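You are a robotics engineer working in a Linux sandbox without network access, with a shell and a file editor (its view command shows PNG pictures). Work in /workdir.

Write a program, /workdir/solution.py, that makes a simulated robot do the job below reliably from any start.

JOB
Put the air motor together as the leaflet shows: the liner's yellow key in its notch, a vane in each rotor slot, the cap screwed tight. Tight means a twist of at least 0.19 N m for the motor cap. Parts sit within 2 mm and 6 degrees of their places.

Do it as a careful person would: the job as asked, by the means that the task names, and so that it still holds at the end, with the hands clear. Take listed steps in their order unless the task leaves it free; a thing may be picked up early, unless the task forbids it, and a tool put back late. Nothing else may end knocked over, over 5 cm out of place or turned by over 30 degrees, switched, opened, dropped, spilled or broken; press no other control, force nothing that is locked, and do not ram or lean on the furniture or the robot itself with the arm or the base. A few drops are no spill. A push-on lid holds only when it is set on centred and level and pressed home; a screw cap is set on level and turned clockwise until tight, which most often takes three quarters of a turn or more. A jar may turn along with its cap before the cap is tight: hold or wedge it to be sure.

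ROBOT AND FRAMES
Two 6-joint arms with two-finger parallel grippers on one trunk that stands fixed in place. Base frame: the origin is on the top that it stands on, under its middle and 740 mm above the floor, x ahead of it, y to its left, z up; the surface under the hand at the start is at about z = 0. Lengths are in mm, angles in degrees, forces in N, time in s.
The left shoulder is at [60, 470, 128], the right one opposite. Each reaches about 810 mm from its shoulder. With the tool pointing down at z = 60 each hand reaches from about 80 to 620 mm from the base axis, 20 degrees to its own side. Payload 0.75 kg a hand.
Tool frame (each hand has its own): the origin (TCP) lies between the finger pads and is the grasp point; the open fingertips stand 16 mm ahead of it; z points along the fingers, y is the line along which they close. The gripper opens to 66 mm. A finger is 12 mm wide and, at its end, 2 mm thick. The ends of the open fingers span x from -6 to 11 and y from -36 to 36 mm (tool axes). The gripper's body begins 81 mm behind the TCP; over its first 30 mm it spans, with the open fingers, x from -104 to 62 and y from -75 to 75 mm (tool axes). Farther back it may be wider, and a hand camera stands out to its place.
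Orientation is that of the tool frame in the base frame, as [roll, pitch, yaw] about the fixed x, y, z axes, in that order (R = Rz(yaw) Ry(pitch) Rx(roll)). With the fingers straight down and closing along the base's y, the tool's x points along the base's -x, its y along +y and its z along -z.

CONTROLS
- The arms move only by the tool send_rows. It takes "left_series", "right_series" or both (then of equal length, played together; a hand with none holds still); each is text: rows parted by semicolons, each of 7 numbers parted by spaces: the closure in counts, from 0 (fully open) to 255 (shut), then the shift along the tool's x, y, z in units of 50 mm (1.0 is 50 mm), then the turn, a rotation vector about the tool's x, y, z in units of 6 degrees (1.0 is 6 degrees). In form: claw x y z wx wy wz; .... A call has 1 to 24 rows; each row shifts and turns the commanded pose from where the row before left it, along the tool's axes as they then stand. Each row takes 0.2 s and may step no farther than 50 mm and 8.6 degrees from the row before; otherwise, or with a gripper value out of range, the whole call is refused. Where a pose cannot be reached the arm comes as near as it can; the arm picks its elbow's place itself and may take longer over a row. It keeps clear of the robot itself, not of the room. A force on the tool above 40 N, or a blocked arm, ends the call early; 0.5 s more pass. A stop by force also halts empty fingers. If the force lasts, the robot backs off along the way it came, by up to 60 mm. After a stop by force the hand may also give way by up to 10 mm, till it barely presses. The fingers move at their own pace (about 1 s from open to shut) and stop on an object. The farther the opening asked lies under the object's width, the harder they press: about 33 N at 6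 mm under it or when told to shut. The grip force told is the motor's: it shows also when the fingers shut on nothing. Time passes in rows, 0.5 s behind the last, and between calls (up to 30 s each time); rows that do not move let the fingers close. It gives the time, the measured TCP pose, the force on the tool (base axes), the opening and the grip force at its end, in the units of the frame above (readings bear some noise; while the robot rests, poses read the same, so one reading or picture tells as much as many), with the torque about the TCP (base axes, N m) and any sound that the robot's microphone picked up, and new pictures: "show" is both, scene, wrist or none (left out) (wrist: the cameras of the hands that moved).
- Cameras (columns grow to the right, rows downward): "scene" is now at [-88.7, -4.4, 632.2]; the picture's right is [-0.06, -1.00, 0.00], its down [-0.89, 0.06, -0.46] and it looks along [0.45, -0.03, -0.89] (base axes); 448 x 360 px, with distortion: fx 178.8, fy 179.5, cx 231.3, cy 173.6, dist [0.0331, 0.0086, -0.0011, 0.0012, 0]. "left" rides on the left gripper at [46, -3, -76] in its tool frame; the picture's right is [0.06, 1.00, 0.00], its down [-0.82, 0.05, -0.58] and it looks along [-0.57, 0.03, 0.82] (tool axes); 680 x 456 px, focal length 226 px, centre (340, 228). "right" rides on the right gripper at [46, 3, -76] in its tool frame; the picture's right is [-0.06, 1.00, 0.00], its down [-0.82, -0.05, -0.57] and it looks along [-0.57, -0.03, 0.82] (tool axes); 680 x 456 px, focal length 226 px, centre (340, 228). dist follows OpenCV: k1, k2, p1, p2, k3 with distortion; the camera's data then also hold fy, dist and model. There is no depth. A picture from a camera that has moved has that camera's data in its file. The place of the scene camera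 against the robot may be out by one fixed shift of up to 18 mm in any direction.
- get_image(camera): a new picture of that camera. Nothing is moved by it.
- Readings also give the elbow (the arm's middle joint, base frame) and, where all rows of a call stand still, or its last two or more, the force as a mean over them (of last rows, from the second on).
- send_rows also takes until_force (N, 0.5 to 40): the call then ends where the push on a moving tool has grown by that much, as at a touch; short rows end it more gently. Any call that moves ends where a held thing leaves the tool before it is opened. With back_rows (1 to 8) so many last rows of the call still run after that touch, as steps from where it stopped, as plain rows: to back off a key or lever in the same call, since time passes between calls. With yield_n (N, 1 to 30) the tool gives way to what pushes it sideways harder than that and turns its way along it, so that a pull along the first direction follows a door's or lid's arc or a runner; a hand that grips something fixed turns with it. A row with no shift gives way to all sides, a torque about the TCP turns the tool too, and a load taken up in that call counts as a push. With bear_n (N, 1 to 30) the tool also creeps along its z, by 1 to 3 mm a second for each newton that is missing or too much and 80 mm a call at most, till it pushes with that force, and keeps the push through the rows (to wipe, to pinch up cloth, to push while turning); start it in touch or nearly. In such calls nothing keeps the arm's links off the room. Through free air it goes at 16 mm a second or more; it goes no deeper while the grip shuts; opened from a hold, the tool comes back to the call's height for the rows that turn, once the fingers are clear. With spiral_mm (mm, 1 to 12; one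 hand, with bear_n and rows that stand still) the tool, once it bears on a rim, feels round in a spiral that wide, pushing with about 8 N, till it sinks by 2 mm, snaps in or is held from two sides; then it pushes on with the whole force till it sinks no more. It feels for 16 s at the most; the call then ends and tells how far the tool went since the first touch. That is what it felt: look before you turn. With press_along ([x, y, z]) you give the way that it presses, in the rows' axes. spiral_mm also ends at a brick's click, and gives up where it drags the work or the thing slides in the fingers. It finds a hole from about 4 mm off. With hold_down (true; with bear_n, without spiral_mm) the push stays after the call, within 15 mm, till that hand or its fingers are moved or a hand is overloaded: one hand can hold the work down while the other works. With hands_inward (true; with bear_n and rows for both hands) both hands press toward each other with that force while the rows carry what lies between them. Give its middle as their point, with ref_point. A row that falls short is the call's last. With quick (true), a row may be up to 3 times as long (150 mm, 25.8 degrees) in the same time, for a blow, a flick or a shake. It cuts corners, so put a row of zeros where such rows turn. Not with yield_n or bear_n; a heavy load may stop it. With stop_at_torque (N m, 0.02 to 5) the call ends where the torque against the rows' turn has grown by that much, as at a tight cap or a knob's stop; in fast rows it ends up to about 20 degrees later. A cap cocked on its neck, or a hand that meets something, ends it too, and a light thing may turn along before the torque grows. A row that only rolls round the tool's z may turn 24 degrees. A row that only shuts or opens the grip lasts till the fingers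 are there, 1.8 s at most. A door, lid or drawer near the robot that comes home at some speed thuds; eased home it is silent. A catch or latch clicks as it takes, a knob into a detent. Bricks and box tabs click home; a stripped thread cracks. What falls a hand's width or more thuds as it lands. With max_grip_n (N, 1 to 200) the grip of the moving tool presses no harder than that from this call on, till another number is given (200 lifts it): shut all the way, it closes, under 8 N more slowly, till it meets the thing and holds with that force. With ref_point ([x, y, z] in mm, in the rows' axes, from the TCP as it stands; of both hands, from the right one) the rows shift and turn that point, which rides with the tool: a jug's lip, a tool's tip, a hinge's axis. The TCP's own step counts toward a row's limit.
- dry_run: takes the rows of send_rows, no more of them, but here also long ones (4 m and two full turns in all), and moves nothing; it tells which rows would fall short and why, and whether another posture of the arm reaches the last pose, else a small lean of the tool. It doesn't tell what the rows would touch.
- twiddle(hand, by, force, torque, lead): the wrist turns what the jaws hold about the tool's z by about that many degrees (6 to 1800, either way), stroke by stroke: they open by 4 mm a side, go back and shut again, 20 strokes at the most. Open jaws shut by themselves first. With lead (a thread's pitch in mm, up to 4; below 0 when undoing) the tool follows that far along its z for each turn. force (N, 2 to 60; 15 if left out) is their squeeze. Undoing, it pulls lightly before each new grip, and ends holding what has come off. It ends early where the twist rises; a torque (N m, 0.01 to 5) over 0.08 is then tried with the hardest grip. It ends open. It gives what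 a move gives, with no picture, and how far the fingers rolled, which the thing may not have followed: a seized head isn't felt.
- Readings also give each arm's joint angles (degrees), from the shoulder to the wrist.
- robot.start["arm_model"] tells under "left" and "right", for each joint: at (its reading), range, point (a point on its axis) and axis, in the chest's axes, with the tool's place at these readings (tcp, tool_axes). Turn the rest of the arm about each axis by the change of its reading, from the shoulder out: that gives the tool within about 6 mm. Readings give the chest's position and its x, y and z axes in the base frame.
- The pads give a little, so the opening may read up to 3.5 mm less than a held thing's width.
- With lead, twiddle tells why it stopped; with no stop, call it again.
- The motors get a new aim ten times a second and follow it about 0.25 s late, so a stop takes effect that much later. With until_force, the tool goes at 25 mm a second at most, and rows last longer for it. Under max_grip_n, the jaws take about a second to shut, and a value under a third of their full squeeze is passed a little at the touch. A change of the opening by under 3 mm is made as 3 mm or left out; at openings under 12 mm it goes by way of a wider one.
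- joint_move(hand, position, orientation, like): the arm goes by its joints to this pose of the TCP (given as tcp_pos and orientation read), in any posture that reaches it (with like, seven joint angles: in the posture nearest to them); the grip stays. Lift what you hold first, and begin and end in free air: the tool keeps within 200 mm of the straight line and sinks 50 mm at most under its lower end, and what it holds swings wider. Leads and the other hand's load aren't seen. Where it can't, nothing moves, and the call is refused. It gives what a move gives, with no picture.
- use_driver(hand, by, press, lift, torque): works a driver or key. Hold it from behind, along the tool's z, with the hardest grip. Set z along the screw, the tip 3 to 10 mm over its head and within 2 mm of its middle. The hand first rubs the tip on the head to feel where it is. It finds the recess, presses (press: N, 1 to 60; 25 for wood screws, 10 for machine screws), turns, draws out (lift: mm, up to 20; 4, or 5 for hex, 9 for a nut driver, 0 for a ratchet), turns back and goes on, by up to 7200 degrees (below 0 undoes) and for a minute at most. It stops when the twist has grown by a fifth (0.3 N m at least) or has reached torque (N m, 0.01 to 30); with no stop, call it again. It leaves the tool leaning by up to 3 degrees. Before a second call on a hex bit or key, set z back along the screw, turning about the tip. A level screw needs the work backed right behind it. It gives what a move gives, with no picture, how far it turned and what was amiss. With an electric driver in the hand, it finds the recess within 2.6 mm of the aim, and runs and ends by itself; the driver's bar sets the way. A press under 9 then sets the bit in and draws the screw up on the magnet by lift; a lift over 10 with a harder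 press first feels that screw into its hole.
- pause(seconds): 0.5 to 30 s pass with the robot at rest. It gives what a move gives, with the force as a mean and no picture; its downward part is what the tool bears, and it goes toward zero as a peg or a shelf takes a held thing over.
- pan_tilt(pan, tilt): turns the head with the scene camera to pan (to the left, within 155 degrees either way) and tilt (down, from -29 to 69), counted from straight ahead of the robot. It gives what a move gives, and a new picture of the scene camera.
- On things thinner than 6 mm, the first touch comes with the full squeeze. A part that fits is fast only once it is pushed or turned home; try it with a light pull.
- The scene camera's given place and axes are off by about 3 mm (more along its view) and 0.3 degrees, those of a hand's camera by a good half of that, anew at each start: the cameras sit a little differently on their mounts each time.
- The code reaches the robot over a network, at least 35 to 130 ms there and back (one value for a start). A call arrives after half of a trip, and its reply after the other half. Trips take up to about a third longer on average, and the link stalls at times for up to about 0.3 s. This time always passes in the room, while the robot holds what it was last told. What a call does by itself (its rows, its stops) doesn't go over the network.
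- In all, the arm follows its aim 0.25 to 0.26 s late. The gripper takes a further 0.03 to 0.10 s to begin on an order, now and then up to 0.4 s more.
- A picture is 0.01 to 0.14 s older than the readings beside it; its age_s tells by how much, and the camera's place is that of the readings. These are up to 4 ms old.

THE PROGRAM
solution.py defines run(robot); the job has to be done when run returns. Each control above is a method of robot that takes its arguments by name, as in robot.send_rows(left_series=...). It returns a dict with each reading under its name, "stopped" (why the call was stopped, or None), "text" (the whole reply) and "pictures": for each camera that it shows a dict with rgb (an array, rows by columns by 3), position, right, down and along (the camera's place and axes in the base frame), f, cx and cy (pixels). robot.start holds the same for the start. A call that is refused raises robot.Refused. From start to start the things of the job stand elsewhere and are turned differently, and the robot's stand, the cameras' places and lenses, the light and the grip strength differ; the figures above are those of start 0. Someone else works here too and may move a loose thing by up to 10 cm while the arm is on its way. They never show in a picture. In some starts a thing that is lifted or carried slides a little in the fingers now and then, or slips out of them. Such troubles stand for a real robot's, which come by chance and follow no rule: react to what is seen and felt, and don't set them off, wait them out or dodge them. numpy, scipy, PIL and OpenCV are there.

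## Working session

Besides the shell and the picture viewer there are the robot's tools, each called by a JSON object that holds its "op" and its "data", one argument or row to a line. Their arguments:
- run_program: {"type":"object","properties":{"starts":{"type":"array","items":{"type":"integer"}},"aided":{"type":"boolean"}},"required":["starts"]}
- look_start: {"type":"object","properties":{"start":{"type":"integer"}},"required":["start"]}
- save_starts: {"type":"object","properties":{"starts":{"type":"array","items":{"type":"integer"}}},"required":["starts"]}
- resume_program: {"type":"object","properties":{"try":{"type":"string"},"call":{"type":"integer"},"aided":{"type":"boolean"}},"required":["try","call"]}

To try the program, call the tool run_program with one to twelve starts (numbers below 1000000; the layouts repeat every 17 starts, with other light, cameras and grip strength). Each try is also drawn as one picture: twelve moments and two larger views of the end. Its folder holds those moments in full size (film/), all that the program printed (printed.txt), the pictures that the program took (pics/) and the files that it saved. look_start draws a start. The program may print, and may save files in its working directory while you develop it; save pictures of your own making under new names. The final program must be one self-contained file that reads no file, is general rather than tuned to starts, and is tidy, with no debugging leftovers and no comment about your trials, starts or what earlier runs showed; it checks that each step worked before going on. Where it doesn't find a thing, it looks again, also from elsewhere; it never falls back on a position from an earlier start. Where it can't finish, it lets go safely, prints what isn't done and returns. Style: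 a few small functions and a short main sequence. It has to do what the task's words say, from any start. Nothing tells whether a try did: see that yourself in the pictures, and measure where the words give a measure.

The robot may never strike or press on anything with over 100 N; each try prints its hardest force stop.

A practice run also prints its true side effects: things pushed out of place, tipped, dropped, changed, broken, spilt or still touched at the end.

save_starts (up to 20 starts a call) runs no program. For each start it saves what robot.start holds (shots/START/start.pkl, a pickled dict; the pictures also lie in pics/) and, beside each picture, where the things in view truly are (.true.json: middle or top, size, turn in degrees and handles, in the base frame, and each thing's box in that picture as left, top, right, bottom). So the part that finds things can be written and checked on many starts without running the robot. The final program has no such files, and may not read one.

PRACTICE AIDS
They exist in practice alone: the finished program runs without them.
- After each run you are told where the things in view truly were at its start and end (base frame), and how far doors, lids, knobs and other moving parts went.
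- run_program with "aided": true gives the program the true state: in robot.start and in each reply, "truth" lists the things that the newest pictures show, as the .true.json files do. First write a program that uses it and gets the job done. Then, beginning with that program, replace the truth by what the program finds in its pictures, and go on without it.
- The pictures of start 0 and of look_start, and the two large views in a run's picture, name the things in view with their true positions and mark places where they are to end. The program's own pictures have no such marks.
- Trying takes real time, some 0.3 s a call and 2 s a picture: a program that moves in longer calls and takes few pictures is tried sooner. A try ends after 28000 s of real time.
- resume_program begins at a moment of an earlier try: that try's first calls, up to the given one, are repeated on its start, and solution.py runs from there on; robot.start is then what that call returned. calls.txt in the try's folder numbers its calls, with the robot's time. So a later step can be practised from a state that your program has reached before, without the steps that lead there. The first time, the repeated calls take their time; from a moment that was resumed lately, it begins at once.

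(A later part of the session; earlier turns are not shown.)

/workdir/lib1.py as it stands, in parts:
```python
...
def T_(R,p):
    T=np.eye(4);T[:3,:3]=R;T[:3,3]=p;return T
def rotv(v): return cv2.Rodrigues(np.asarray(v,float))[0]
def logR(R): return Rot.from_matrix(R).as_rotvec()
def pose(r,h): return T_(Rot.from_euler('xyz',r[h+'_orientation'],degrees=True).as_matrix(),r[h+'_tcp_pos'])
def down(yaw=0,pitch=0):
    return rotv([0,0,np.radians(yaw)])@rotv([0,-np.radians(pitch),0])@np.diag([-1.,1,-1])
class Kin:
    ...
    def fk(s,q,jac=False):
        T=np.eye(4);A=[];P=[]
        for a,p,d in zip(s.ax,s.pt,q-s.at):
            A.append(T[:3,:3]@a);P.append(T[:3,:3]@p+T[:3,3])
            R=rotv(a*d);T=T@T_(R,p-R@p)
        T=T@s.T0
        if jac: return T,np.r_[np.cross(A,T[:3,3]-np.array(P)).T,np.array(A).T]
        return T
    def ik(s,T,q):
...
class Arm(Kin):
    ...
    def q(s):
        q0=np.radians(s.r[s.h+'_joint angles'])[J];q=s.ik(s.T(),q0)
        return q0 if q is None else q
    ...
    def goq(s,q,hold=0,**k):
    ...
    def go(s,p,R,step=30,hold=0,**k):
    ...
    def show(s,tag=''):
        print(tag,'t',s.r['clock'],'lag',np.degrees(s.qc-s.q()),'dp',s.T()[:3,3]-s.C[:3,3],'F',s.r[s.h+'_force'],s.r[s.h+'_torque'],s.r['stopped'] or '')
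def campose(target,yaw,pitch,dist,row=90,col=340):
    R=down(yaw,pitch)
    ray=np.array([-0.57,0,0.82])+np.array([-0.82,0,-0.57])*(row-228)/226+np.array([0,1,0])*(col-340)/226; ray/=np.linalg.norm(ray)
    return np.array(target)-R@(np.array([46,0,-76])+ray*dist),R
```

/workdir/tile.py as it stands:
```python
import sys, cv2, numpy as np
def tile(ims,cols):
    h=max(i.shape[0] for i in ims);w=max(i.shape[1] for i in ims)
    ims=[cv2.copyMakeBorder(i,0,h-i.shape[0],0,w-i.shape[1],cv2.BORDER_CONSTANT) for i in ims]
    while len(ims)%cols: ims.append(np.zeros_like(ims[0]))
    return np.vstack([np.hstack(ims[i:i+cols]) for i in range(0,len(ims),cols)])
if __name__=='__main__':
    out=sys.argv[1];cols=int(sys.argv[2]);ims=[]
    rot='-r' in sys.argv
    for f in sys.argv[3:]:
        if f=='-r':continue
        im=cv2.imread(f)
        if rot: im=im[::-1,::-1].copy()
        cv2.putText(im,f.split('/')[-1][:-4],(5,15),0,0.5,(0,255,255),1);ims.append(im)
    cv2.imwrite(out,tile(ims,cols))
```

```bash
cd /workdir; cat lib1.py > solution.py; cat >> solution.py <<'E'
def tour(A,views,lift=40):
    for T,yaw,pitch,d,row in views:
        p,R=campose(T,yaw,pitch,d,row)
        q=A.ik(T_(R,p),A.qc)
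        if q is None or q[2]<0.3: print('skip',T,yaw,pitch,d); continue
        z=max(A.C[2,3],p[2],135)+10
        A.go([*A.C[:2,3],z],A.C[:3,:3]) 
        if A.go([p[0],p[1],z],R) is None: continue
        A.go(p,R,hold=2,show='wrist'); A.show(str((T,yaw,pitch,d)))
def run(robot):
    L=Arm(robot,'left');A=Arm(robot,'right')
    H=[274,-5,60]
    L.go([270,60,150],down(-50,15))
    for i in range(8):
        L.r=robot.pause(seconds=0.5);L.show('rest')
    for i in range(4):
        L.goq(L.qc);L.show('zero')
    V=[(H,-60,0,150,120),(H,-60,20,150,120),(H,-60,40,160,120),(H,-20,25,160,120),(H,0,10,200,120),(H,-90,15,150,120),(H,-120,10,150,120),(H,-60,20,220,120),(H,-60,20,300,120),(H,-150,-10,150,120),(H,20,0,150,120),(H,-40,55,170,150),(H,-80,55,170,150),(H,-60,10,260,200),(H,-60,30,400,190)]
    tour(L,V)
    R_=[165,287,35]
    tour(L,[(R_,0,0,125,100),(R_,-45,15,130,120),(R_,0,30,130,120),(R_,0,45,130,160),(R_,-90,0,125,100)])
    B=[272,246,20]
    tour(L,[(B,0,0,150,100),(B,0,25,150,120),(B,-60,10,160,120),(B,0,0,250,100),(B,40,20,160,120)])
    L.go([250,380,200],down())
    tour(A,[(h,-y,p,d,r) for h,y,p,d,r in V])
    Li=[423,28,25]
    tour(A,[(Li,50,25,130,120),(Li,80,35,130,130),(Li,20,35,130,130)])
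    P=[424,-190,5]
    tour(A,[(P,30,0,130,100),(P,30,35,130,130),(P,90,0,130,100)])
    C=[132,-346,30]
    A.go([300,-250,200],down(60))
    tour(A,[(C,70,0,145,100),(C,70,-20,150,100)])
    pickle.dump((robot.start,L.log,A.log),open('log.pkl','wb'))
E
```

```text
(no output)
```

{"op": "run_program", "data": {
  "starts": [3]
}}

```text
start 3: the program ran to its end; ended at 204 s after 141 calls; force stops 0; side effects: none; picture: runs/006_start3/film.png
truly, at the start (base frame, mm): slotted rotor middle [165.0, 287.0, 27.0], turned -98.0 degrees; rotor vane middle [274.0, 266.0, 21.0], turned -4.0 degrees; rotor vane middle [271.0, 230.0, 21.0], turned -4.0 degrees; rotor vane middle [268.0, 194.0, 21.0], turned -4.0 degrees; cylinder liner middle [423.0, 28.0, 17.0], turned 101.0 degrees; brass end plate middle [424.0, -190.0, 5.0], turned 179.0 degrees; motor cap middle [132.0, -346.0, 22.0], turned 150.0 degrees; vane block middle [272.0, 246.0, 8.0], turned -94.0 degrees; torch middle [665.0, -470.0, 22.0], turned -105.0 degrees; leaflet middle [635.0, 95.0, 133.0], turned -86.0 degrees; notebook middle [625.0, 480.0, 7.0], turned -84.0 degrees
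truly, at the end (base frame, mm): slotted rotor middle [165.0, 287.0, 27.0], turned -98.0 degrees; rotor vane middle [274.0, 266.0, 21.0], turned -4.0 degrees; rotor vane middle [271.0, 230.0, 21.0], turned -4.0 degrees; rotor vane middle [268.0, 194.0, 21.0], turned -4.0 degrees; cylinder liner middle [423.0, 28.0, 17.0], turned 101.0 degrees; brass end plate middle [424.0, -190.0, 5.0], turned 179.0 degrees; motor cap middle [132.0, -346.0, 22.0], turned 150.0 degrees; vane block middle [272.0, 246.0, 8.0], turned -94.0 degrees; notebook middle [625.0, 480.0, 7.0], turned -84.0 degrees
-1.11  0.22  1.13 -0.48 -0.58] dp [ 1.57 -0.53 -8.37] F [2.7, 4.6, 1.1] [-0.18, 0.13, -0.07] 
([274, -5, 60], 20, 25, 160) t 130.0 lag [-0.13 -0.27  0.55  0.64 -0.81 -0.12] dp [ 1.19 -0.24  1.2 ] F [0.4, 1.9, 3.5] [-0.27, 0.1, -0.06] 
([274, -5, 60], 0, 10, 200) t 133.7 lag [-0.45 -0.51  0.55  1.02 -0.48  0.14] dp [-0.22  0.9  -1.05] F [0.2, 1.9, 3.4] [-0.23, 0.03, -0.01] 
([274, -5, 60], 90, 15, 150) t 139.0 lag [-0.31 -0.67  0.08  1.08 -0.22 -0.37] dp [ 0.3  -0.77 -6.05] F [2.8, 6.6, 2.9] [-0.27, 0.05, 0.02] 
([274, -5, 60], 120, 10, 150) t 142.6 lag [-0.22  0.12  0.32  0.94 -0.3  -0.84] dp [ 1.11 -0.51  2.35] F [1.2, 2.4, 4.6] [-0.19, 0.14, 0.0] 
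([274, -5, 60], 60, 20, 220) t 147.3 lag [-0.04 -2.04  0.9   0.57 -0.85 -0.13] dp [  2.56   2.08 -12.04] F [4.3, 8.2, 1.4] [-0.22, 0.15, -0.02] 
([274, -5, 60], 60, 20, 300) t 150.8 lag [-0.15 -1.94  0.56  0.6  -0.61  0.04] dp [  2.41   3.45 -11.83] F [4.6, 9.6, 5.7] [-0.2, 0.12, 0.02] 
unreachable [244.52  12.02 276.03]
unreachable [294.54 -12.48 286.03]
([274, -5, 60], 40, 55, 170) t 157.7 lag [-0.26  0.04  0.36 -0.21 -0.86  0.82] dp [0.55 0.7  3.1 ] F [-1.5, 1.3, 2.8] [-0.07, -0.07, -0.23] 
skip [274, -5, 60] 80 55 170
([274, -5, 60], 60, 10, 260) t 162.4 lag [-0.54  0.07  0.22  0.74 -0.39 -0.32] dp [-1.48  0.06  1.65] F [-0.3, 2.1, 4.7] [-0.26, 0.07, -0.03] 
([274, -5, 60], 60, 30, 400) t 166.5 lag [-0.67 -0.85  0.43  0.92 -0.91 -0.43] dp [ 0.13  0.45 -1.93] F [1.8, 4.1, 3.9] [-0.22, 0.07, -0.02] 
unreachable [423.4   28.48 255.13]
([423, 28, 25], 80, 35, 130) t 173.9 lag [-0.14  0.2  -0.1   0.94 -0.15 -0.24] dp [-0.48 -1.19  0.26] F [1.6, 2.2, 4.1] [-0.19, 0.17, 0.08] 
([423, 28, 25], 20, 35, 130) t 179.0 lag [-0.01  0.12 -0.11  0.6  -0.16 -0.07] dp [ 0.94 -1.22  1.16] F [1.6, 2.9, 3.5] [-0.15, 0.09, -0.1] 
([424, -190, 5], 30, 0, 130) t 183.9 lag [-0.12  0.24  0.48  0.56 -0.48 -0.19] dp [ 1.32 -0.02  4.45] F [1.6, 2.5, 2.9] [-0.19, 0.18, 0.03] 
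([424, -190, 5], 30, 35, 130) t 188.4 lag [ 0.03  0.61  0.13  0.5  -0.45  0.11] dp [ 1.09 -0.7   4.86] F [0.8, 1.9, 4.0] [-0.15, 0.2, -0.08] 
([424, -190, 5], 90, 0, 130) t 193.8 lag [ 0.05  0.59 -0.24  0.43 -0.04  0.01] dp [ 0.7  -1.84  3.75] F [1.6, 2.0, 3.4] [-0.09, 0.18, -0.02] 
([132, -346, 30], 70, 0, 145) t 200.7 lag [-0.1   0.33  0.04  0.6   0.01 -0.34] dp [ 1.63 -0.39  1.21] F [-0.7, -0.6, 4.1] [-0.17, 0.17, -0.06] 
([132, -346, 30], 70, -20, 150) t 204.4 lag [ 0.02  0.42  0.22  0.54 -0.1  -0.17] dp [2.27 0.39 2.37] F [0.1, 1.8, 3.9] [-0.23, 0.12, -0.05]
```

```bash
cd /workdir; head -16 runs/006_start3/printed.txt | cut -c1-150; P=runs/006_start3/pics; F=($(ls $P/*_left.png | tail -n +2)); echo ${#F[@]}; python3 tile.py view/a.png 4 ${F[@]}; python3 -c "
import cv2;i=cv2.imread('view/a.png');cv2.imwrite('view/a.png',cv2.resize(i,None,fx=.6,fy=.6,interpolation=cv2.INTER_AREA))"; ls $P/*.png | xargs -n1 basename | tr '\n' ' '
```

```text
rest t 3.7 lag [ 0.15 -0.08  0.24  0.45 -0.69 -0.33] dp [1.9 2.3 0.3] F [-3.0, 8.0, -1.8] [0.2, 0.11, 0.06] 
rest t 4.8 lag [ 0.14 -0.12  0.32  0.45 -0.73 -0.35] dp [1.9 2.  0.4] F [-3.1, 7.0, -1.1] [0.18, 0.15, 0.05] 
rest t 6.0 lag [ 0.12 -0.1   0.31  0.49 -0.65 -0.38] dp [2.  1.8 0.6] F [-2.0, 5.8, 0.0] [0.18, 0.11, 0.05] 
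rest t 7.1 lag [ 0.11 -0.15  0.36  0.49 -0.65 -0.4 ] dp [2.  1.5 0.5] F [-2.7, 5.8, -0.1] [0.11, 0.13, 0.07] 
rest t 8.2 lag [ 0.09 -0.19  0.41  0.49 -0.67 -0.41] dp [2.  1.3 0.5] F [-2.6, 4.7, -0.6] [0.14, 0.1, 0.07] 
rest t 9.4 lag [ 0.08 -0.17  0.39  0.53 -0.57 -0.43] dp [2.1 1.1 0.6] F [-1.7, 5.2, -0.2] [0.09, 0.11, 0.04] 
rest t 10.5 lag [ 0.08 -0.15  0.38  0.5  -0.57 -0.33] dp [2.  1.1 0.7] F [-1.4, 4.9, 0.6] [0.1, 0.08, 0.05] 
rest t 11.6 lag [ 0.07 -0.18  0.44  0.5  -0.6  -0.34] dp [2.  0.9 0.8] F [-2.1, 4.2, 1.0] [0.1, 0.1, 0.03] 
zero t 12.4 lag [ 0.06 -0.2   0.47  0.5  -0.61 -0.34] dp [2.  0.8 0.8] F [-1.9, 4.5, 0.4] [0.09, 0.09, 0.04] 
zero t 13.3 lag [ 0.08 -0.2   0.48  0.5  -0.61 -0.33] dp [2.1 0.8 0.8] F [-1.7, 4.7, -0.2] [0.07, 0.07, 0.04] 
zero t 14.1 lag [ 0.07 -0.22  0.5   0.5  -0.62 -0.33] dp [2.1 0.7 0.8] F [-1.0, 4.5, 0.7] [0.05, 0.07, 0.01] 
zero t 15.0 lag [ 0.06 -0.24  0.51  0.5  -0.61 -0.34] dp [2.1 0.6 0.7] F [-0.6, 3.9, 0.3] [0.11, 0.1, 0.02] 
([274, -5, 60], -60, 0, 150) t 18.3 lag [ 0.13 -2.72  2.29  0.53 -1.34 -0.02] dp [  3.87  -0.97 -13.84] F [7.3, -15.0, 3.2] [0.2, 0.05, -0.01] 
([274, -5, 60], -60, 20, 150) t 21.6 lag [-0.19 -2.03  1.04  0.86 -0.72 -0.58] dp [  1.75  -1.85 -12.58] F [4.4, -11.2, 1.5] [0.22, 0.13, 0.0] 
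([274, -5, 60], -60, 40, 160) t 24.9 lag [ 0.14 -0.9   0.78  0.63 -0.8  -0.24] dp [ 3.17 -0.77 -3.77] F [2.9, -5.4, 2.7] [0.17, 0.11, 0.09] 
([274, -5, 60], -20, 25, 160) t 28.9 lag [-0.04  0.27  0.24  0.46 -0.57 -0.05] dp [1.09 1.14 4.  ] F [0.1, -1.9, 4.3] [0.18, 0.12, 0.06] 
22
000_left.png 000_right.png 000_scene.png 019_left.png 022_left.png 026_left.png 030_left.png 033_left.png 037_left.png 041_left.png 045_left.png 048_left.png 054_left.png 058_left.png 062_left.png 066_left.png 070_left.png 073_left.png 077_left.png 081_left.png 085_left.png 088_left.png 092_left.png 096_left.png 100_left.png 106_right.png 109_right.png 113_right.png 116_right.png 120_right.png 123_right.png 127_right.png 130_right.png 136_right.png 139_right.png 143_right.png 147_right.png 151_right.png 154_right.png 158_right.png 161_right.png 166_right.png 169_right.png 
```

View /workdir/view/a.png

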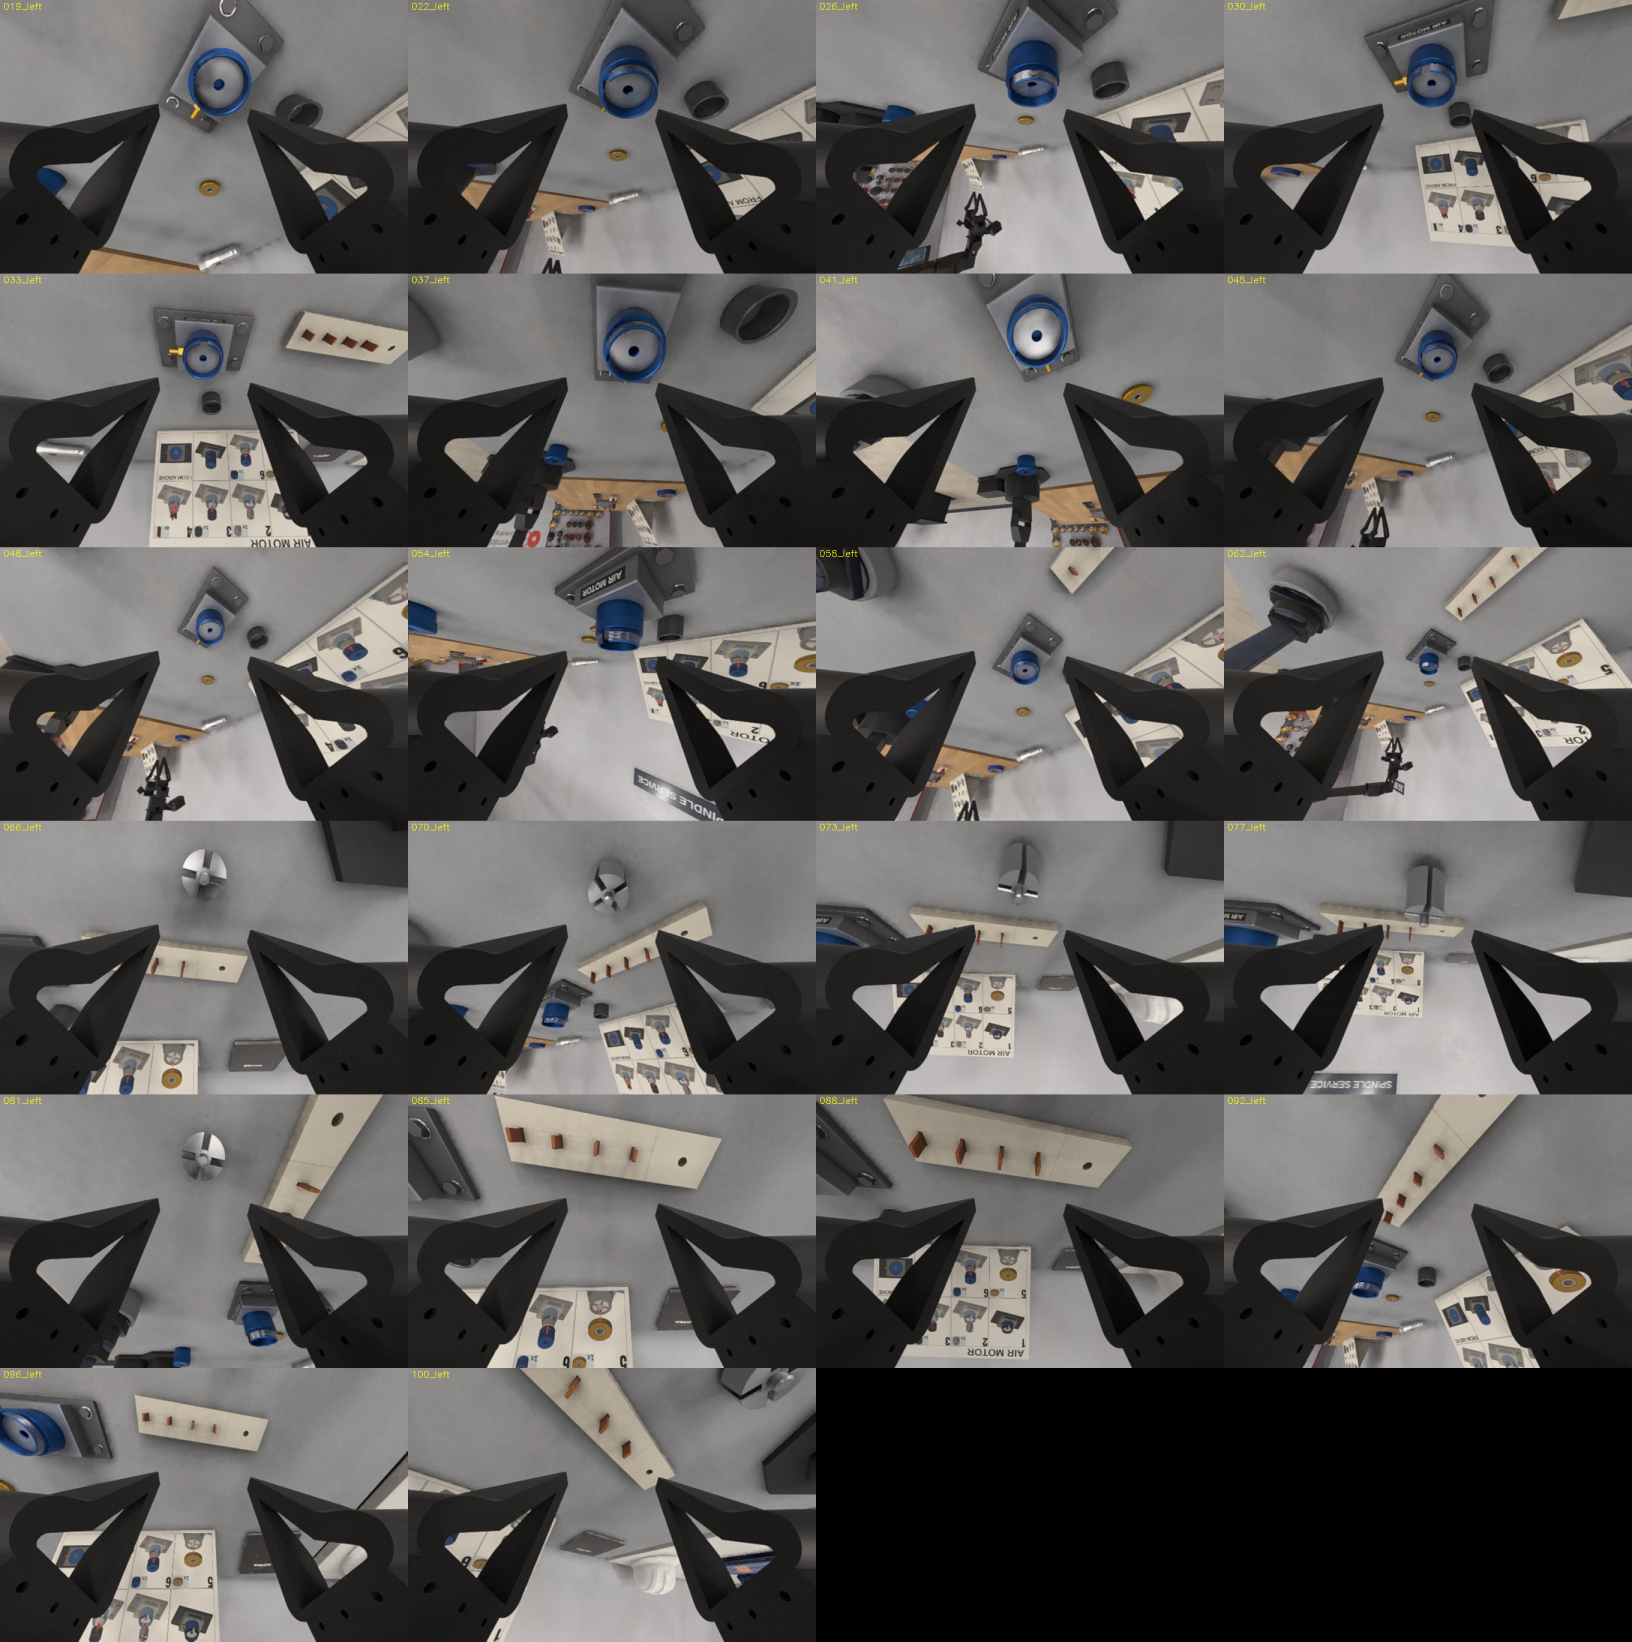

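```bash
cd /workdir; cat > crop.py <<'E'
import sys,cv2,numpy as np
from tile import tile
# usage: crop.py out cols scale w h  file:cx:cy ...
out,cols,sc,w,h=sys.argv[1],int(sys.argv[2]),float(sys.argv[3]),int(sys.argv[4]),int(sys.argv[5])
ims=[]
for a in sys.argv[6:]:
    f,cx,cy=a.split(':');im=cv2.imread(f);x=max(0,int(cx)-w//2);y=max(0,int(cy)-h//2)
    c=cv2.resize(im[y:y+h,x:x+w],None,fx=sc,fy=sc,interpolation=cv2.INTER_CUBIC)
    c=(255*(c/255.)**0.75).astype(np.uint8)
    cv2.putText(c,f.split('/')[-1][:-4]+' @%d,%d'%(x,y),(5,15),0,0.5,(0,255,255),1);ims.append(c)
cv2.imwrite(out,tile(ims,cols))
E
P=runs/006_start3/pics; python3 crop.py view/a.png 2 3 240 200 $P/054_left.png:360:100 $P/030_left.png:345:100 $P/019_left.png:365:110 $P/041_left.png:360:100; python3 crop.py view/b.png 4 4 100 120 $P/066_left.png:340:90 $P/070_left.png:335:110 $P/073_left.png:340:90 $P/077_left.png:338:125 $P/151_right.png:340:130 $P/154_right.png:340:130 $P/158_right.png:340:100 $P/161_right.png:340:130
```

```text
(no output)
```

View /workdir/view/a.png

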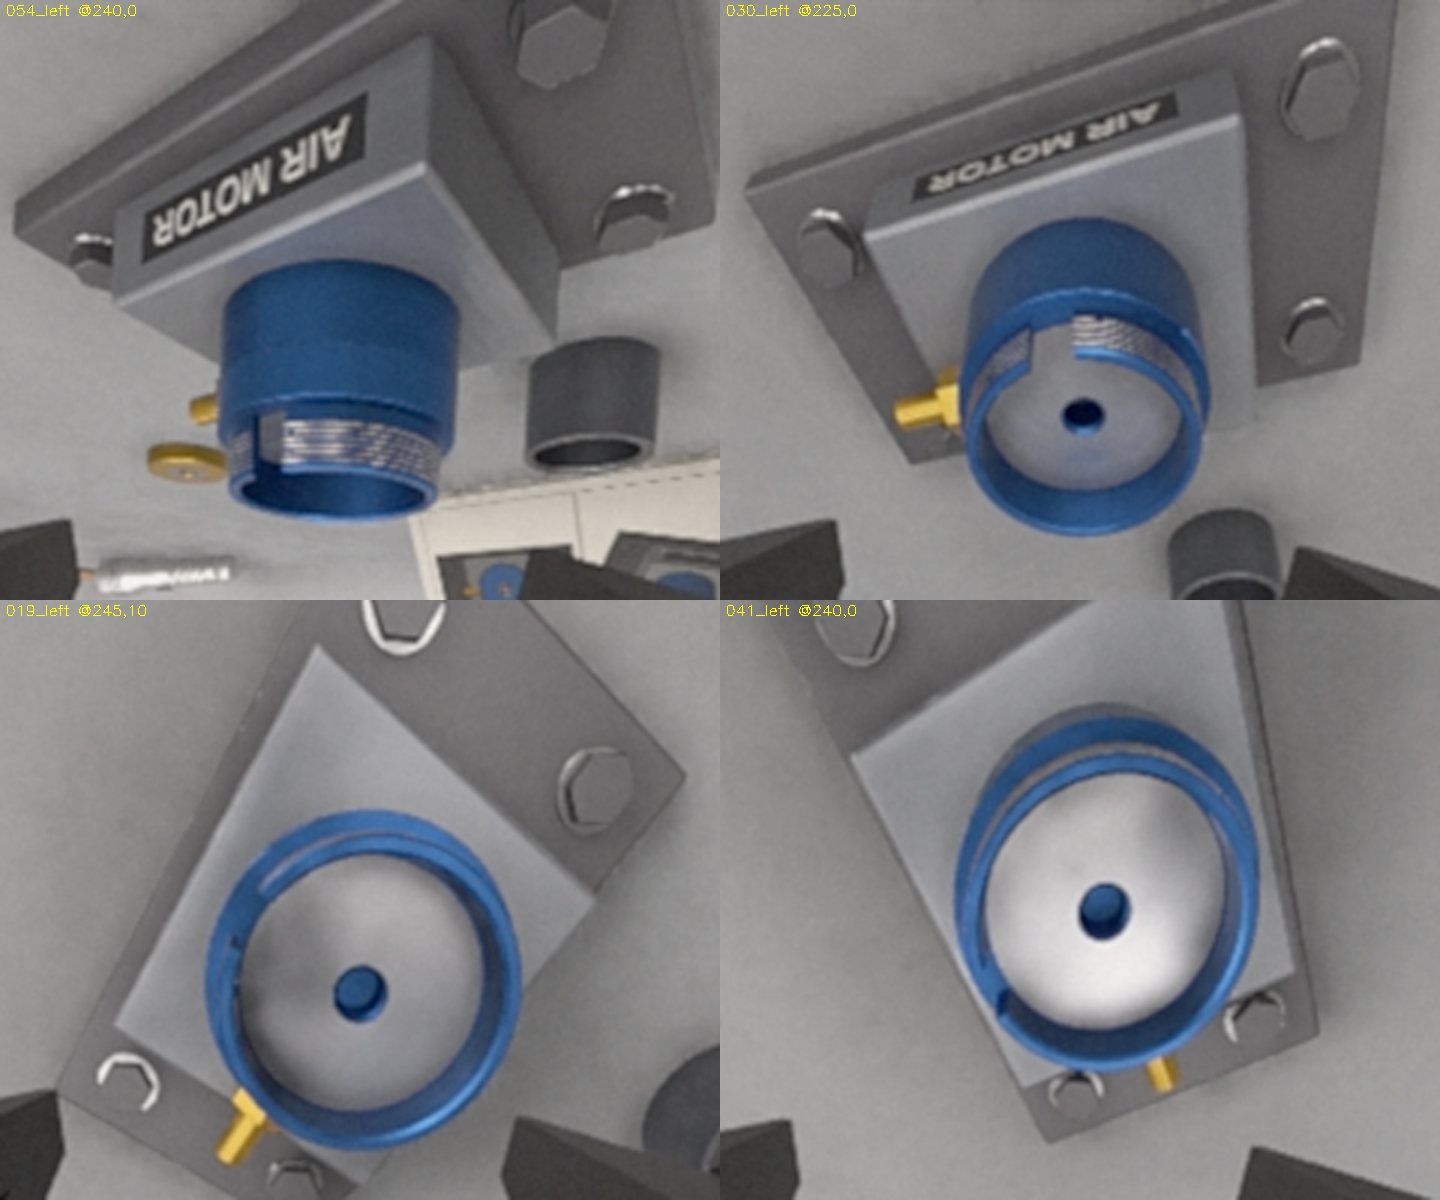

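View /workdir/view/b.png

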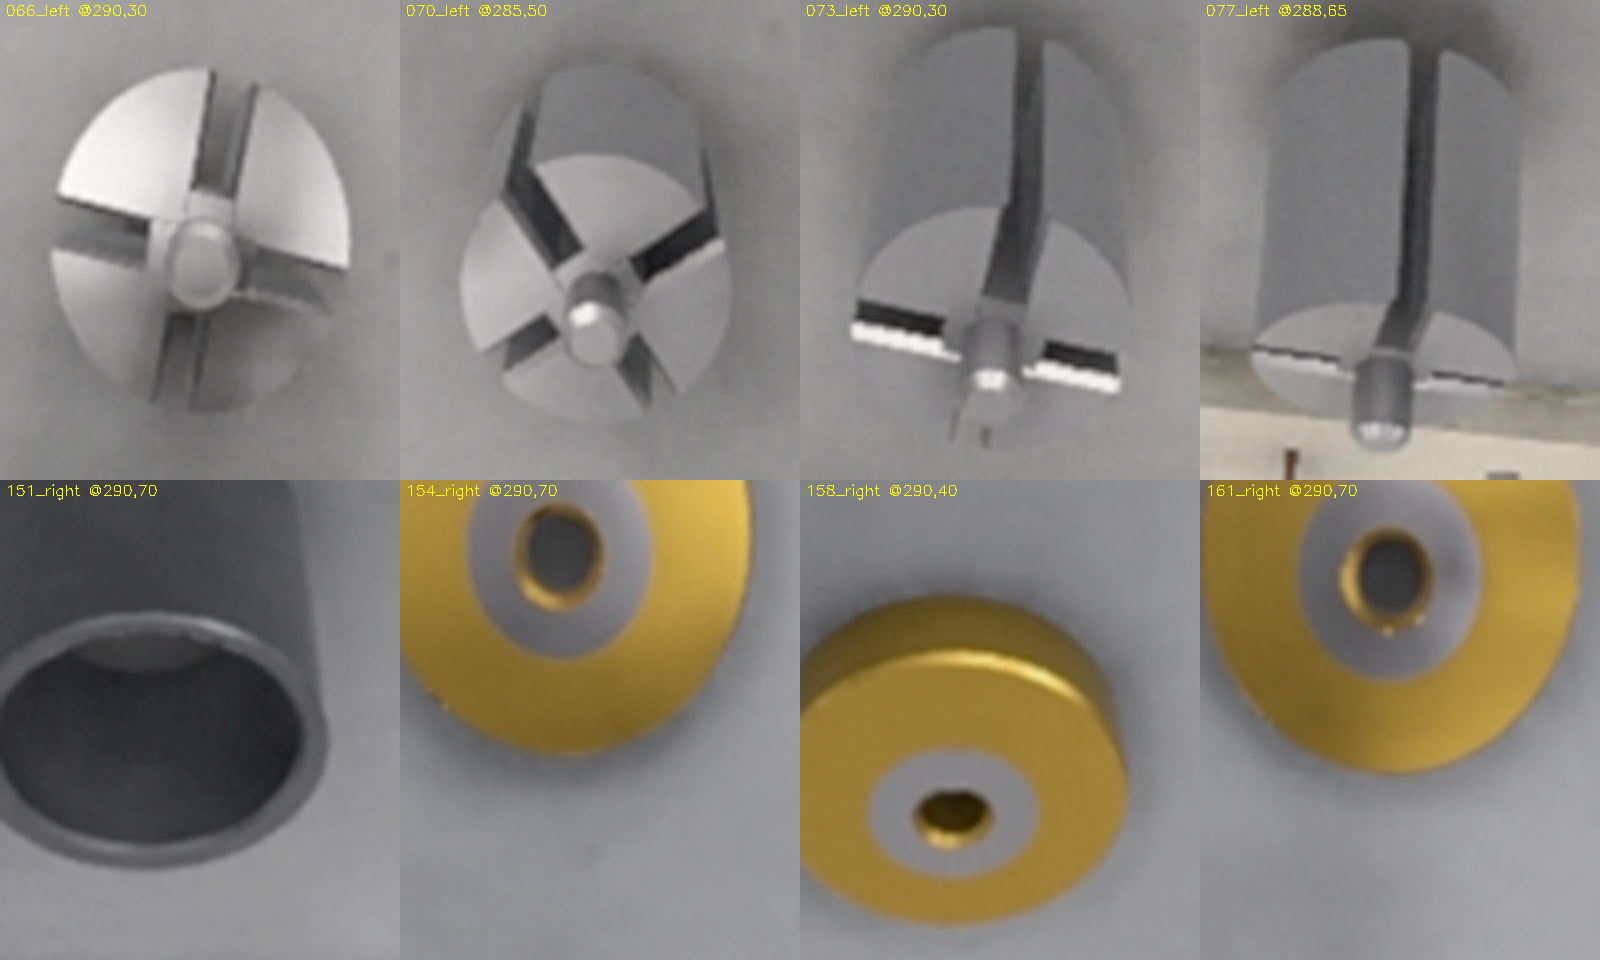

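```bash
cd /workdir; cat > ba.py <<'E'
import sys,pickle,numpy as np,cv2,itertools
from lib1 import *
from scipy.optimize import least_squares
from scipy.sparse import lil_matrix
run=sys.argv[1]
start,LL,RL=pickle.load(open(f'runs/{run}/log.pkl','rb'))
V=[]
for h,log in (('left',LL),('right',RL)):
    for e in log:
        p=e['r'].get('pictures',{}).get(h)
        if p is not None: V.append(dict(h=h,p=p,r=e['r'],qc=e['qc'],R=Rot.from_matrix(np.array([p['right'],p['down'],p['along']]).T).as_matrix(),c=np.array(p['position'],float)))
print(len(V),{(v['h'],v['p']['f'],v['p']['cx'],v['p']['cy']) for v in V})
sift=cv2.SIFT_create(4000,contrastThreshold=0.012)
for h in ('left','right'):
    g=np.array([cv2.cvtColor(v['p']['rgb'],cv2.COLOR_RGB2GRAY) for v in V if v['h']==h])
    m=cv2.erode((np.percentile(g,70,axis=0)>70).astype(np.uint8),np.ones((13,13),np.uint8))
    for v in V:
        if v['h']==h:
            g=cv2.cvtColor(v['p']['rgb'],cv2.COLOR_RGB2GRAY)
            k,d=sift.detectAndCompute(g,m);v['uv']=np.array([x.pt for x in k])-0.25;v['d']=np.sqrt(d/d.sum(1,keepdims=True))
            v['n']=(v['uv']-[v['p']['cx']-.5,v['p']['cy']-.5])/v['p']['f']
bf=cv2.BFMatcher();par={}
def find(a):
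    while par.setdefault(a,a)!=a:a=par[a]
    return a
for i,j in itertools.combinations(range(len(V)),2):
    a,b=V[i],V[j]
    m=[x[0] for x in bf.knnMatch(a['d'],b['d'],k=2) if x[0].distance<0.75*x[1].distance]
    if len(m)<10: continue
    ia=np.array([x.queryIdx for x in m]);ib=np.array([x.trainIdx for x in m])
    ra=np.c_[a['n'][ia],np.ones(len(m))]@a['R'].T;rb=np.c_[b['n'][ib],np.ones(len(m))]@b['R'].T
    ra/=np.linalg.norm(ra,axis=1)[:,None];rb/=np.linalg.norm(rb,axis=1)[:,None]
    t=b['c']-a['c'];n=np.cross(t,ra);n/=np.linalg.norm(n,axis=1)[:,None]
    ok=np.abs((n*rb).sum(1))<0.25
    ia,ib=ia[ok],ib[ok]
    if len(ia)<10: continue
    E,inl=cv2.findEssentialMat(a['n'][ia],b['n'][ib],np.eye(3),cv2.RANSAC,0.999,1/226)
    if inl is None or inl.sum()<10: continue
    for x,y in zip(ia[inl.ravel()>0],ib[inl.ravel()>0]): par[find((i,x))]=find((j,y))
tr={}
for k in par: tr.setdefault(find(k),[]).append(k)
tr=[t for t in tr.values() if len(t)>=3 and len({i for i,_ in t})==len(t)]
print('tracks',len(tr))
pickle.dump((start,[{k:x for k,x in v.items() if k!='d'} for v in V],tr),open('ba_in.pkl','wb'))
E
time python3 ba.py 006_start3
cat > ba2.py <<'E'
import pickle,numpy as np
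from lib1 import *
import scipy.sparse as sp, scipy.sparse.linalg as spl
start,V,tr=pickle.load(open('ba_in.pkl','rb'))
R=np.array([v['R'] for v in V]);C=np.array([v['c'] for v in V]);R0=R.copy();C0=C.copy()
def tri(t):
    A=np.eye(3)*1e-5;b=np.zeros(3)
    for i,k in t:
        d=R[i]@np.r_[V[i]['n'][k],1];d/=np.linalg.norm(d);P=np.eye(3)-np.outer(d,d);A+=P;b+=P@C[i]
    return np.linalg.solve(A,b)
def sk(v):
    S=np.zeros((len(v),3,3));S[:,0,1]=-v[:,2];S[:,0,2]=v[:,1];S[:,1,2]=-v[:,0];return S-S.transpose(0,2,1)
nv=len(V)
for rnd,(thr,sc) in enumerate([(40,8),(15,3),(6,1.5),(3,.7),(2,.5)]):
    T=[];X=[]
    for t in tr:
        x=tri(t);e=[]
        for i,k in t:
            c=R[i].T@(x-C[i]);e.append(np.linalg.norm(c[:2]/c[2]-V[i]['n'][k])*226 if c[2]>50 else 1e3)
        t=[a for a,b in zip(t,e) if b<thr]
        if len(t)>=3: T.append(t);X.append(x)
    X=np.array(X);ci=np.array([i for t in T for i,k in t]);pi=np.array([j for j,t in enumerate(T) for _ in t]);ob=np.array([V[i]['n'][k] for t in T for i,k in t])
    for it in range(12):
        d=X[pi]-C[ci];c=np.einsum('nji,nj->ni',R[ci],d);r=(c[:,:2]/c[:,2:]-ob)*226
        Jp=np.zeros((len(c),2,3));Jp[:,0,0]=Jp[:,1,1]=1/c[:,2];Jp[:,:,2]=-c[:,:2]/c[:,2:]**2;Jp=226*Jp@R[ci].transpose(0,2,1)
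        w=1/np.sqrt(1+(r**2).sum(1)/sc**2)/0.4
        B=np.concatenate([-Jp,Jp@sk(d),Jp],2)*w[:,None,None]
        cols=np.concatenate([6*ci[:,None]+np.arange(6),6*nv+3*pi[:,None]+np.arange(3)],1)
        Jm=sp.csr_matrix((B.ravel(),(np.repeat(np.arange(2*len(c)),9),np.repeat(cols,2,0).ravel())),shape=(2*len(c),6*nv+3*len(X)))
        pw=np.r_[np.tile([1/8]*3+[1/.08]*3,nv),np.full(X.size,1e-3)]**2
        pr=np.r_[np.c_[C-C0,Rot.from_matrix(R@R0.transpose(0,2,1)).as_rotvec()].ravel(),np.zeros(X.size)]
        dx=spl.spsolve((Jm.T@Jm+sp.diags(pw)).tocsc(),-(Jm.T@(r*w[:,None]).ravel()+pw*pr))
        dc=dx[:6*nv].reshape(-1,6);C+=dc[:,:3];R=Rot.from_rotvec(dc[:,3:]).as_matrix()@R;X+=dx[6*nv:].reshape(-1,3)
    print(rnd,len(T),len(c),np.median(np.linalg.norm(r,axis=1)))
for i,v in enumerate(V):
    v['Rt']=R[i];v['ct']=C[i];v['nobs']=(ci==i).sum()
    print(i,v['h'],v['nobs'],C[i]-C0[i],np.degrees(logR(R[i]@R0[i].T)),v['r'][v['h']+'_joint angles'])
pickle.dump((start,V,X,T),open('ba_out.pkl','wb'))
E
time python3 ba2.py
```

```text
40 {('left', 226.0, 340.0, 228.0), ('right', 226.0, 340.0, 228.0)}
tracks 701
0 645 3018 0.44812984256528454
1 625 2929 0.36048898832778914
2 598 2824 0.3217951265814584
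3 586 2755 0.2626064356406362
4 573 2654 0.2287721009152992
0 left 14 [3.07 0.12 2.51] [0.49 0.59 1.47] [65.4, 44.3, 0.0, 42.6, -0.6, 95.0, 5.5]
1 left 61 [3.33 0.51 0.18] [0.25 0.75 1.42] [66.9, 21.6, 0.0, 82.4, -3.6, 57.9, 8.3]
2 left 33 [ 3.88 -0.01 -1.04] [0.16 0.9  1.41] [68.3, 6.3, 0.0, 110.0, -13.6, 25.6, 18.5]
3 left 71 [ 4.38 -0.43  1.7 ] [-0.01  0.66  1.7 ] [74.9, 20.8, 0.0, 80.8, -22.9, 65.3, 62.2]
4 left 147 [ 4.84 -1.32  3.73] [0.32 0.88 1.65] [70.5, 31.1, 0.0, 54.0, -10.2, 91.4, 69.6]
5 left 31 [ 2.6   0.31 -1.86] [0.28 0.69 1.25] [63.7, 25.8, 0.0, 74.0, 6.4, 67.6, -28.3]
6 left 2 [ 0.02  0.04 -0.03] [0.59 1.2  1.35] [63.4, 31.3, 0.0, 62.0, 7.8, 80.9, -57.2]
7 left 75 [2.74 0.63 0.16] [0.3  0.74 1.43] [67.2, 12.9, 0.0, 83.5, -3.1, 65.5, 7.7]
8 left 80 [2.38 0.88 0.29] [0.34 0.77 1.48] [68.2, 5.2, 0.0, 80.1, -3.4, 76.7, 8.1]
9 left 35 [ 4.03 -2.25 -0.14] [-0.79  0.06  1.84] [84.2, 6.9, 0.0, 122.9, -84.6, 35.7, 112.1]
10 left 73 [ 1.15  0.38 -0.04] [0.41 0.56 1.46] [68.1, 5.0, 0.0, 89.2, -1.9, 75.5, 8.2]
11 left 66 [-0.35 -0.67 -0.77] [0.32 0.8  1.61] [77.9, -34.5, 0.0, 122.8, -10.3, 64.1, 19.8]
12 left 31 [-1.86  1.83  2.08] [0.13 1.31 1.18] [53.1, -17.7, 0.0, 136.3, -0.4, 60.6, 53.3]
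13 left 57 [-2.39 -0.93 -2.32] [0.27 0.7  1.55] [64.3, -30.6, 0.0, 145.7, -6.9, 50.4, 23.2]
14 left 107 [ 1.32 -1.29 -1.81] [-0.04  0.04  1.8 ] [90.3, -24.8, 0.0, 146.3, -34.6, 63.2, 107.9]
15 left 52 [ 2.   -2.23 -1.26] [-0.58 -0.36  1.67] [110.2, -13.3, 0.0, 149.6, -45.2, 70.4, 137.0]
16 left 4 [ 0.35 -0.51 -1.97] [0.16 0.78 1.33] [64.6, -15.3, 0.0, 134.4, -0.4, 60.2, -25.4]
17 left 44 [1.05 1.59 5.04] [0.1  2.01 1.23] [42.8, 0.2, 0.0, 115.1, -0.3, 64.1, 42.7]
18 left 140 [ 0.79 -0.44 -0.62] [0.07 0.6  1.78] [62.2, -12.1, 0.0, 132.9, -29.4, 50.6, 79.9]
19 left 39 [ 0.86 -0.31 -0.08] [0.14 1.2  1.28] [45.5, -10.0, 0.0, 125.1, 2.5, 54.5, -15.4]
20 left 78 [ 0.73 -0.79  3.07] [0.4  1.48 1.64] [43.8, -6.8, 0.0, 103.4, -0.2, 82.7, 43.7]
21 left 6 [ 2.1  -2.95 -8.2 ] [ 0.34 -0.6   2.08] [60.7, -2.6, 0.0, 119.3, -21.3, 67.9, 109.7]
22 right 126 [-2.8   1.18 -0.46] [ 0.94 -0.16 -0.48] [66.6, 17.7, 0.0, 86.2, -3.5, 56.3, 7.6]
23 right 100 [-3.22 -0.35  2.3 ] [1.12 0.48 0.14] [67.9, 4.9, 0.0, 112.6, -13.6, 24.7, 18.0]
24 right 178 [-3.35  1.01 -1.  ] [ 1.18 -0.09  0.24] [74.6, 19.4, 0.0, 83.5, -23.2, 64.4, 62.4]
25 right 142 [-2.6   2.71 -0.8 ] [ 0.94 -0.58 -0.37] [70.1, 29.2, 0.0, 57.7, -10.3, 90.1, 69.3]
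26 right 27 [-1.35  0.07  1.59] [ 0.63  0.2  -0.78] [63.1, 23.8, 0.0, 76.9, 6.3, 67.0, -29.0]
27 right 4 [-2.95  1.03  0.23] [ 0.48 -0.4  -0.86] [63.1, 29.3, 0.0, 65.8, 7.5, 79.5, -57.6]
28 right 148 [-2.88  1.51 -0.2 ] [ 0.92 -0.27 -0.46] [66.7, 11.4, 0.0, 85.5, -3.1, 65.3, 7.4]
29 right 144 [-2.57  3.04  1.66] [ 0.86 -0.18 -0.45] [67.5, 3.6, 0.0, 82.4, -3.2, 76.1, 7.5]
30 right 71 [-6.4  -3.92 -0.52] [-0.28  1.92  1.47] [84.1, 5.5, 0.0, 124.8, -84.8, 35.6, 112.0]
31 right 152 [-2.59  0.96  0.51] [ 0.84 -0.31 -0.55] [67.7, 3.6, 0.0, 91.5, -2.1, 75.1, 7.7]
32 right 77 [-4.16  1.35  1.26] [ 1.1  -0.12 -0.15] [77.2, -36.3, 0.0, 123.9, -10.1, 65.1, 18.8]
33 right 37 [-1.62  0.1   0.39] [ 0.27 -0.35 -1.39] [47.6, 34.9, 0.0, 73.8, 25.6, 43.9, -47.2]
34 right 111 [-3.08  1.66 -0.46] [ 1.25 -0.09  0.52] [61.8, 37.1, 0.0, 69.9, -30.7, 49.8, 56.9]
35 right 7 [ 5.33 -0.84 -2.02] [ 1.02 -1.19 -0.14] [37.2, 31.5, 0.0, 76.0, -0.6, 72.3, 7.3]
36 right 64 [0.08 0.37 3.47] [ 1.37 -0.37  0.1 ] [40.4, 8.0, 0.0, 121.3, -21.7, 16.9, 28.8]
37 right 5 [-3.46 -1.17 -0.05] [ 0.63 -0.59 -1.35] [40.7, 28.7, 0.0, 80.8, -0.5, 70.1, -49.2]
38 right 13 [-0.27  0.07 -4.36] [ 1.06 -0.97 -0.9 ] [61.9, -30.6, 0.0, 143.6, -0.6, 66.7, -7.9]
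39 right 2 [ 0.85 -0.94 -0.18] [-1.04 -3.19  1.44] [64.6, -9.6, 0.0, 130.7, -2.5, 78.3, -4.5]
real	0m12.174s
user	0m14.444s
sys	0m0.586s

real	0m13.329s
user	0m12.717s
sys	0m0.645s
```

```bash
cd /workdir; cat > em.py <<'E'
import pickle,numpy as np
from lib1 import *
from scipy.optimize import least_squares
start,V,X,T=pickle.load(open('ba_out.pkl','rb'))
K={h:Kin(start,h) for h in ('left','right')}
V=[v for v in V if v['nobs']>=27]
def grav(k,q):
    Tt,Jm=k.fk(q,True);A=Jm[3:].T
    T=np.eye(4);P=[]
    for a,p,d in zip(k.ax,k.pt,q-k.at):
        P.append(T[:3,:3]@p+T[:3,3]);R=rotv(a*d);T=T@T_(R,p-R@p)
    com=[(1,(P[1]+P[2])/2,.8),(2,(P[2]+P[3])/2,.5),(3,(P[3]+P[4])/2,.35),(5,(Tt@[-10,0,-110,1])[:3],.9)]
    return np.array([sum(np.cross(c-P[j],[0,0,-9.81*m])@A[j] for l,c,m in com if l>=j)/1000 for j in range(6)])
for v in V:
    k=K[v['h']];Tr=pose(v['r'],v['h']);v['q']=k.ik(Tr,np.radians(v['r'][v['h']+'_joint angles'])[J]);v['X']=np.linalg.inv(Tr)@T_(v['R'],v['c']);v['g']=grav(k,v['q']);v['lag']=v['qc']-v['q']
print(V[0]['X'],V[-1]['X'],V[0]['g'])
def fit(useg,useb,show=False):
    def res(x,raw=False):
        G=T_(rotv(x[:3]),x[3:6]);out=[]
        for v in V:
            y=x[7+24*(v['h']=='right'):][:24]
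            q=v['q']+y[:6]+useg*y[12:18]*v['g']+useb*y[18:24]*np.tanh(v['lag']/0.002)
            C=K[v['h']].fk(q)@v['X']@T_(rotv(y[6:9]),y[9:12])
            D=G@T_(v['Rt'],v['ct']*(1+x[6]))
            out.append(np.r_[D[:3,3]-C[:3,3],np.degrees(logR(D[:3,:3]@C[:3,:3].T))])
        out=np.array(out)
        if raw: return out
        w=np.array([1/.7]*3+[1/.1]*3)*np.sqrt(np.minimum([v['nobs'] for v in V],100)/100)[:,None]
        return np.r_[(out*w).ravel(),x/np.r_[[.05]*3,[20]*3,.03,np.tile(np.r_[[.03]*6,[.004]*3,[2]*3,[.01]*6,[.005]*6],2)]]
    s=least_squares(res,np.zeros(55),loss='soft_l1',x_scale='jac');r=res(s.x,True)
    print('g',useg,'b',useb,'rms',np.sqrt((r**2).mean(0)),'gauge',np.degrees(s.x[:3]),s.x[3:6],s.x[6])
    for y in s.x[7:].reshape(2,24): print('  off',np.degrees(y[:6]),'he',np.degrees(y[6:9]),y[9:12],'g',np.degrees(y[12:18]),'b',np.degrees(y[18:]))
    if show:
        for v,a in zip(V,r): print(v['h'],v['nobs'],a)
fit(0,0);fit(1,0);fit(1,1)
E
python3 em.py
```

```text
[[  0.06  -0.82  -0.57  46.07]
 [  1.     0.05   0.04  -3.52]
 [ -0.    -0.58   0.82 -77.04]
 [  0.     0.     0.     1.  ]] [[ -0.06  -0.82  -0.58  46.16]
 [  1.    -0.05  -0.03   3.26]
 [ -0.    -0.58   0.82 -76.15]
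 [  0.     0.     0.     1.  ]] [ 0.    7.71  4.21  0.05  0.33 -0.  ]
g 0 b 0 rms [0.86 0.75 1.57 0.1  0.21 0.1 ] gauge [ 0.82 -0.01 -0.08] [ 0.7   6.64 -3.09] -0.004680172883082321
  off [-0.57  0.29  0.09  0.12  0.83  0.73] he [0.19 0.12 0.06] [ 0.01  0.02 -0.43] g [-0.  0. -0.  0. -0.  0.] b [-0. -0. -0.  0. -0.  0.]
  off [ 0.47 -0.09  0.65  0.02 -2.07  1.24] he [-0.11  0.07  0.07] [ 0.5  -1.86  1.68] g [0. 0. 0. 0. 0. 0.] b [0. 0. 0. 0. 0. 0.]
g 1 b 0 rms [0.85 0.76 1.56 0.09 0.2  0.1 ] gauge [ 0.81 -0.03 -0.07] [ 0.88  6.65 -2.75] -0.005195861955131377
  off [-0.57  0.28  0.02  0.11  0.85  0.75] he [0.26 0.13 0.07] [ 0.   -0.02 -0.59] g [-0.   -0.    0.01 -0.21 -0.25 -0.  ] b [ 0.  0.  0. -0.  0.  0.]
  off [ 0.48  0.02  0.34  0.01 -2.06  1.25] he [-0.05  0.06  0.05] [ 0.47 -1.66  1.38] g [-0.   -0.01  0.07 -0.22 -0.21  0.  ] b [0. 0. 0. 0. 0. 0.]
g 1 b 1 rms [0.85 0.76 1.49 0.09 0.2  0.09] gauge [ 0.83 -0.06 -0.07] [ 0.92  6.68 -2.84] -0.005202045721294117
  off [-0.58  0.3   0.21  0.06  0.79  0.75] he [0.28 0.14 0.07] [-0.19 -0.   -0.83] g [-0.   -0.   -0.03 -0.25 -0.37 -0.  ] b [-0.02 -0.05 -0.03  0.   -0.07 -0.01]
  off [ 0.46  0.    0.32 -0.07 -2.02  1.27] he [-0.08  0.04  0.05] [ 0.5  -1.69  1.43] g [-0.   -0.01  0.08 -0.15 -0.23  0.  ] b [-0.02  0.01  0.01  0.08  0.06  0.04]
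```

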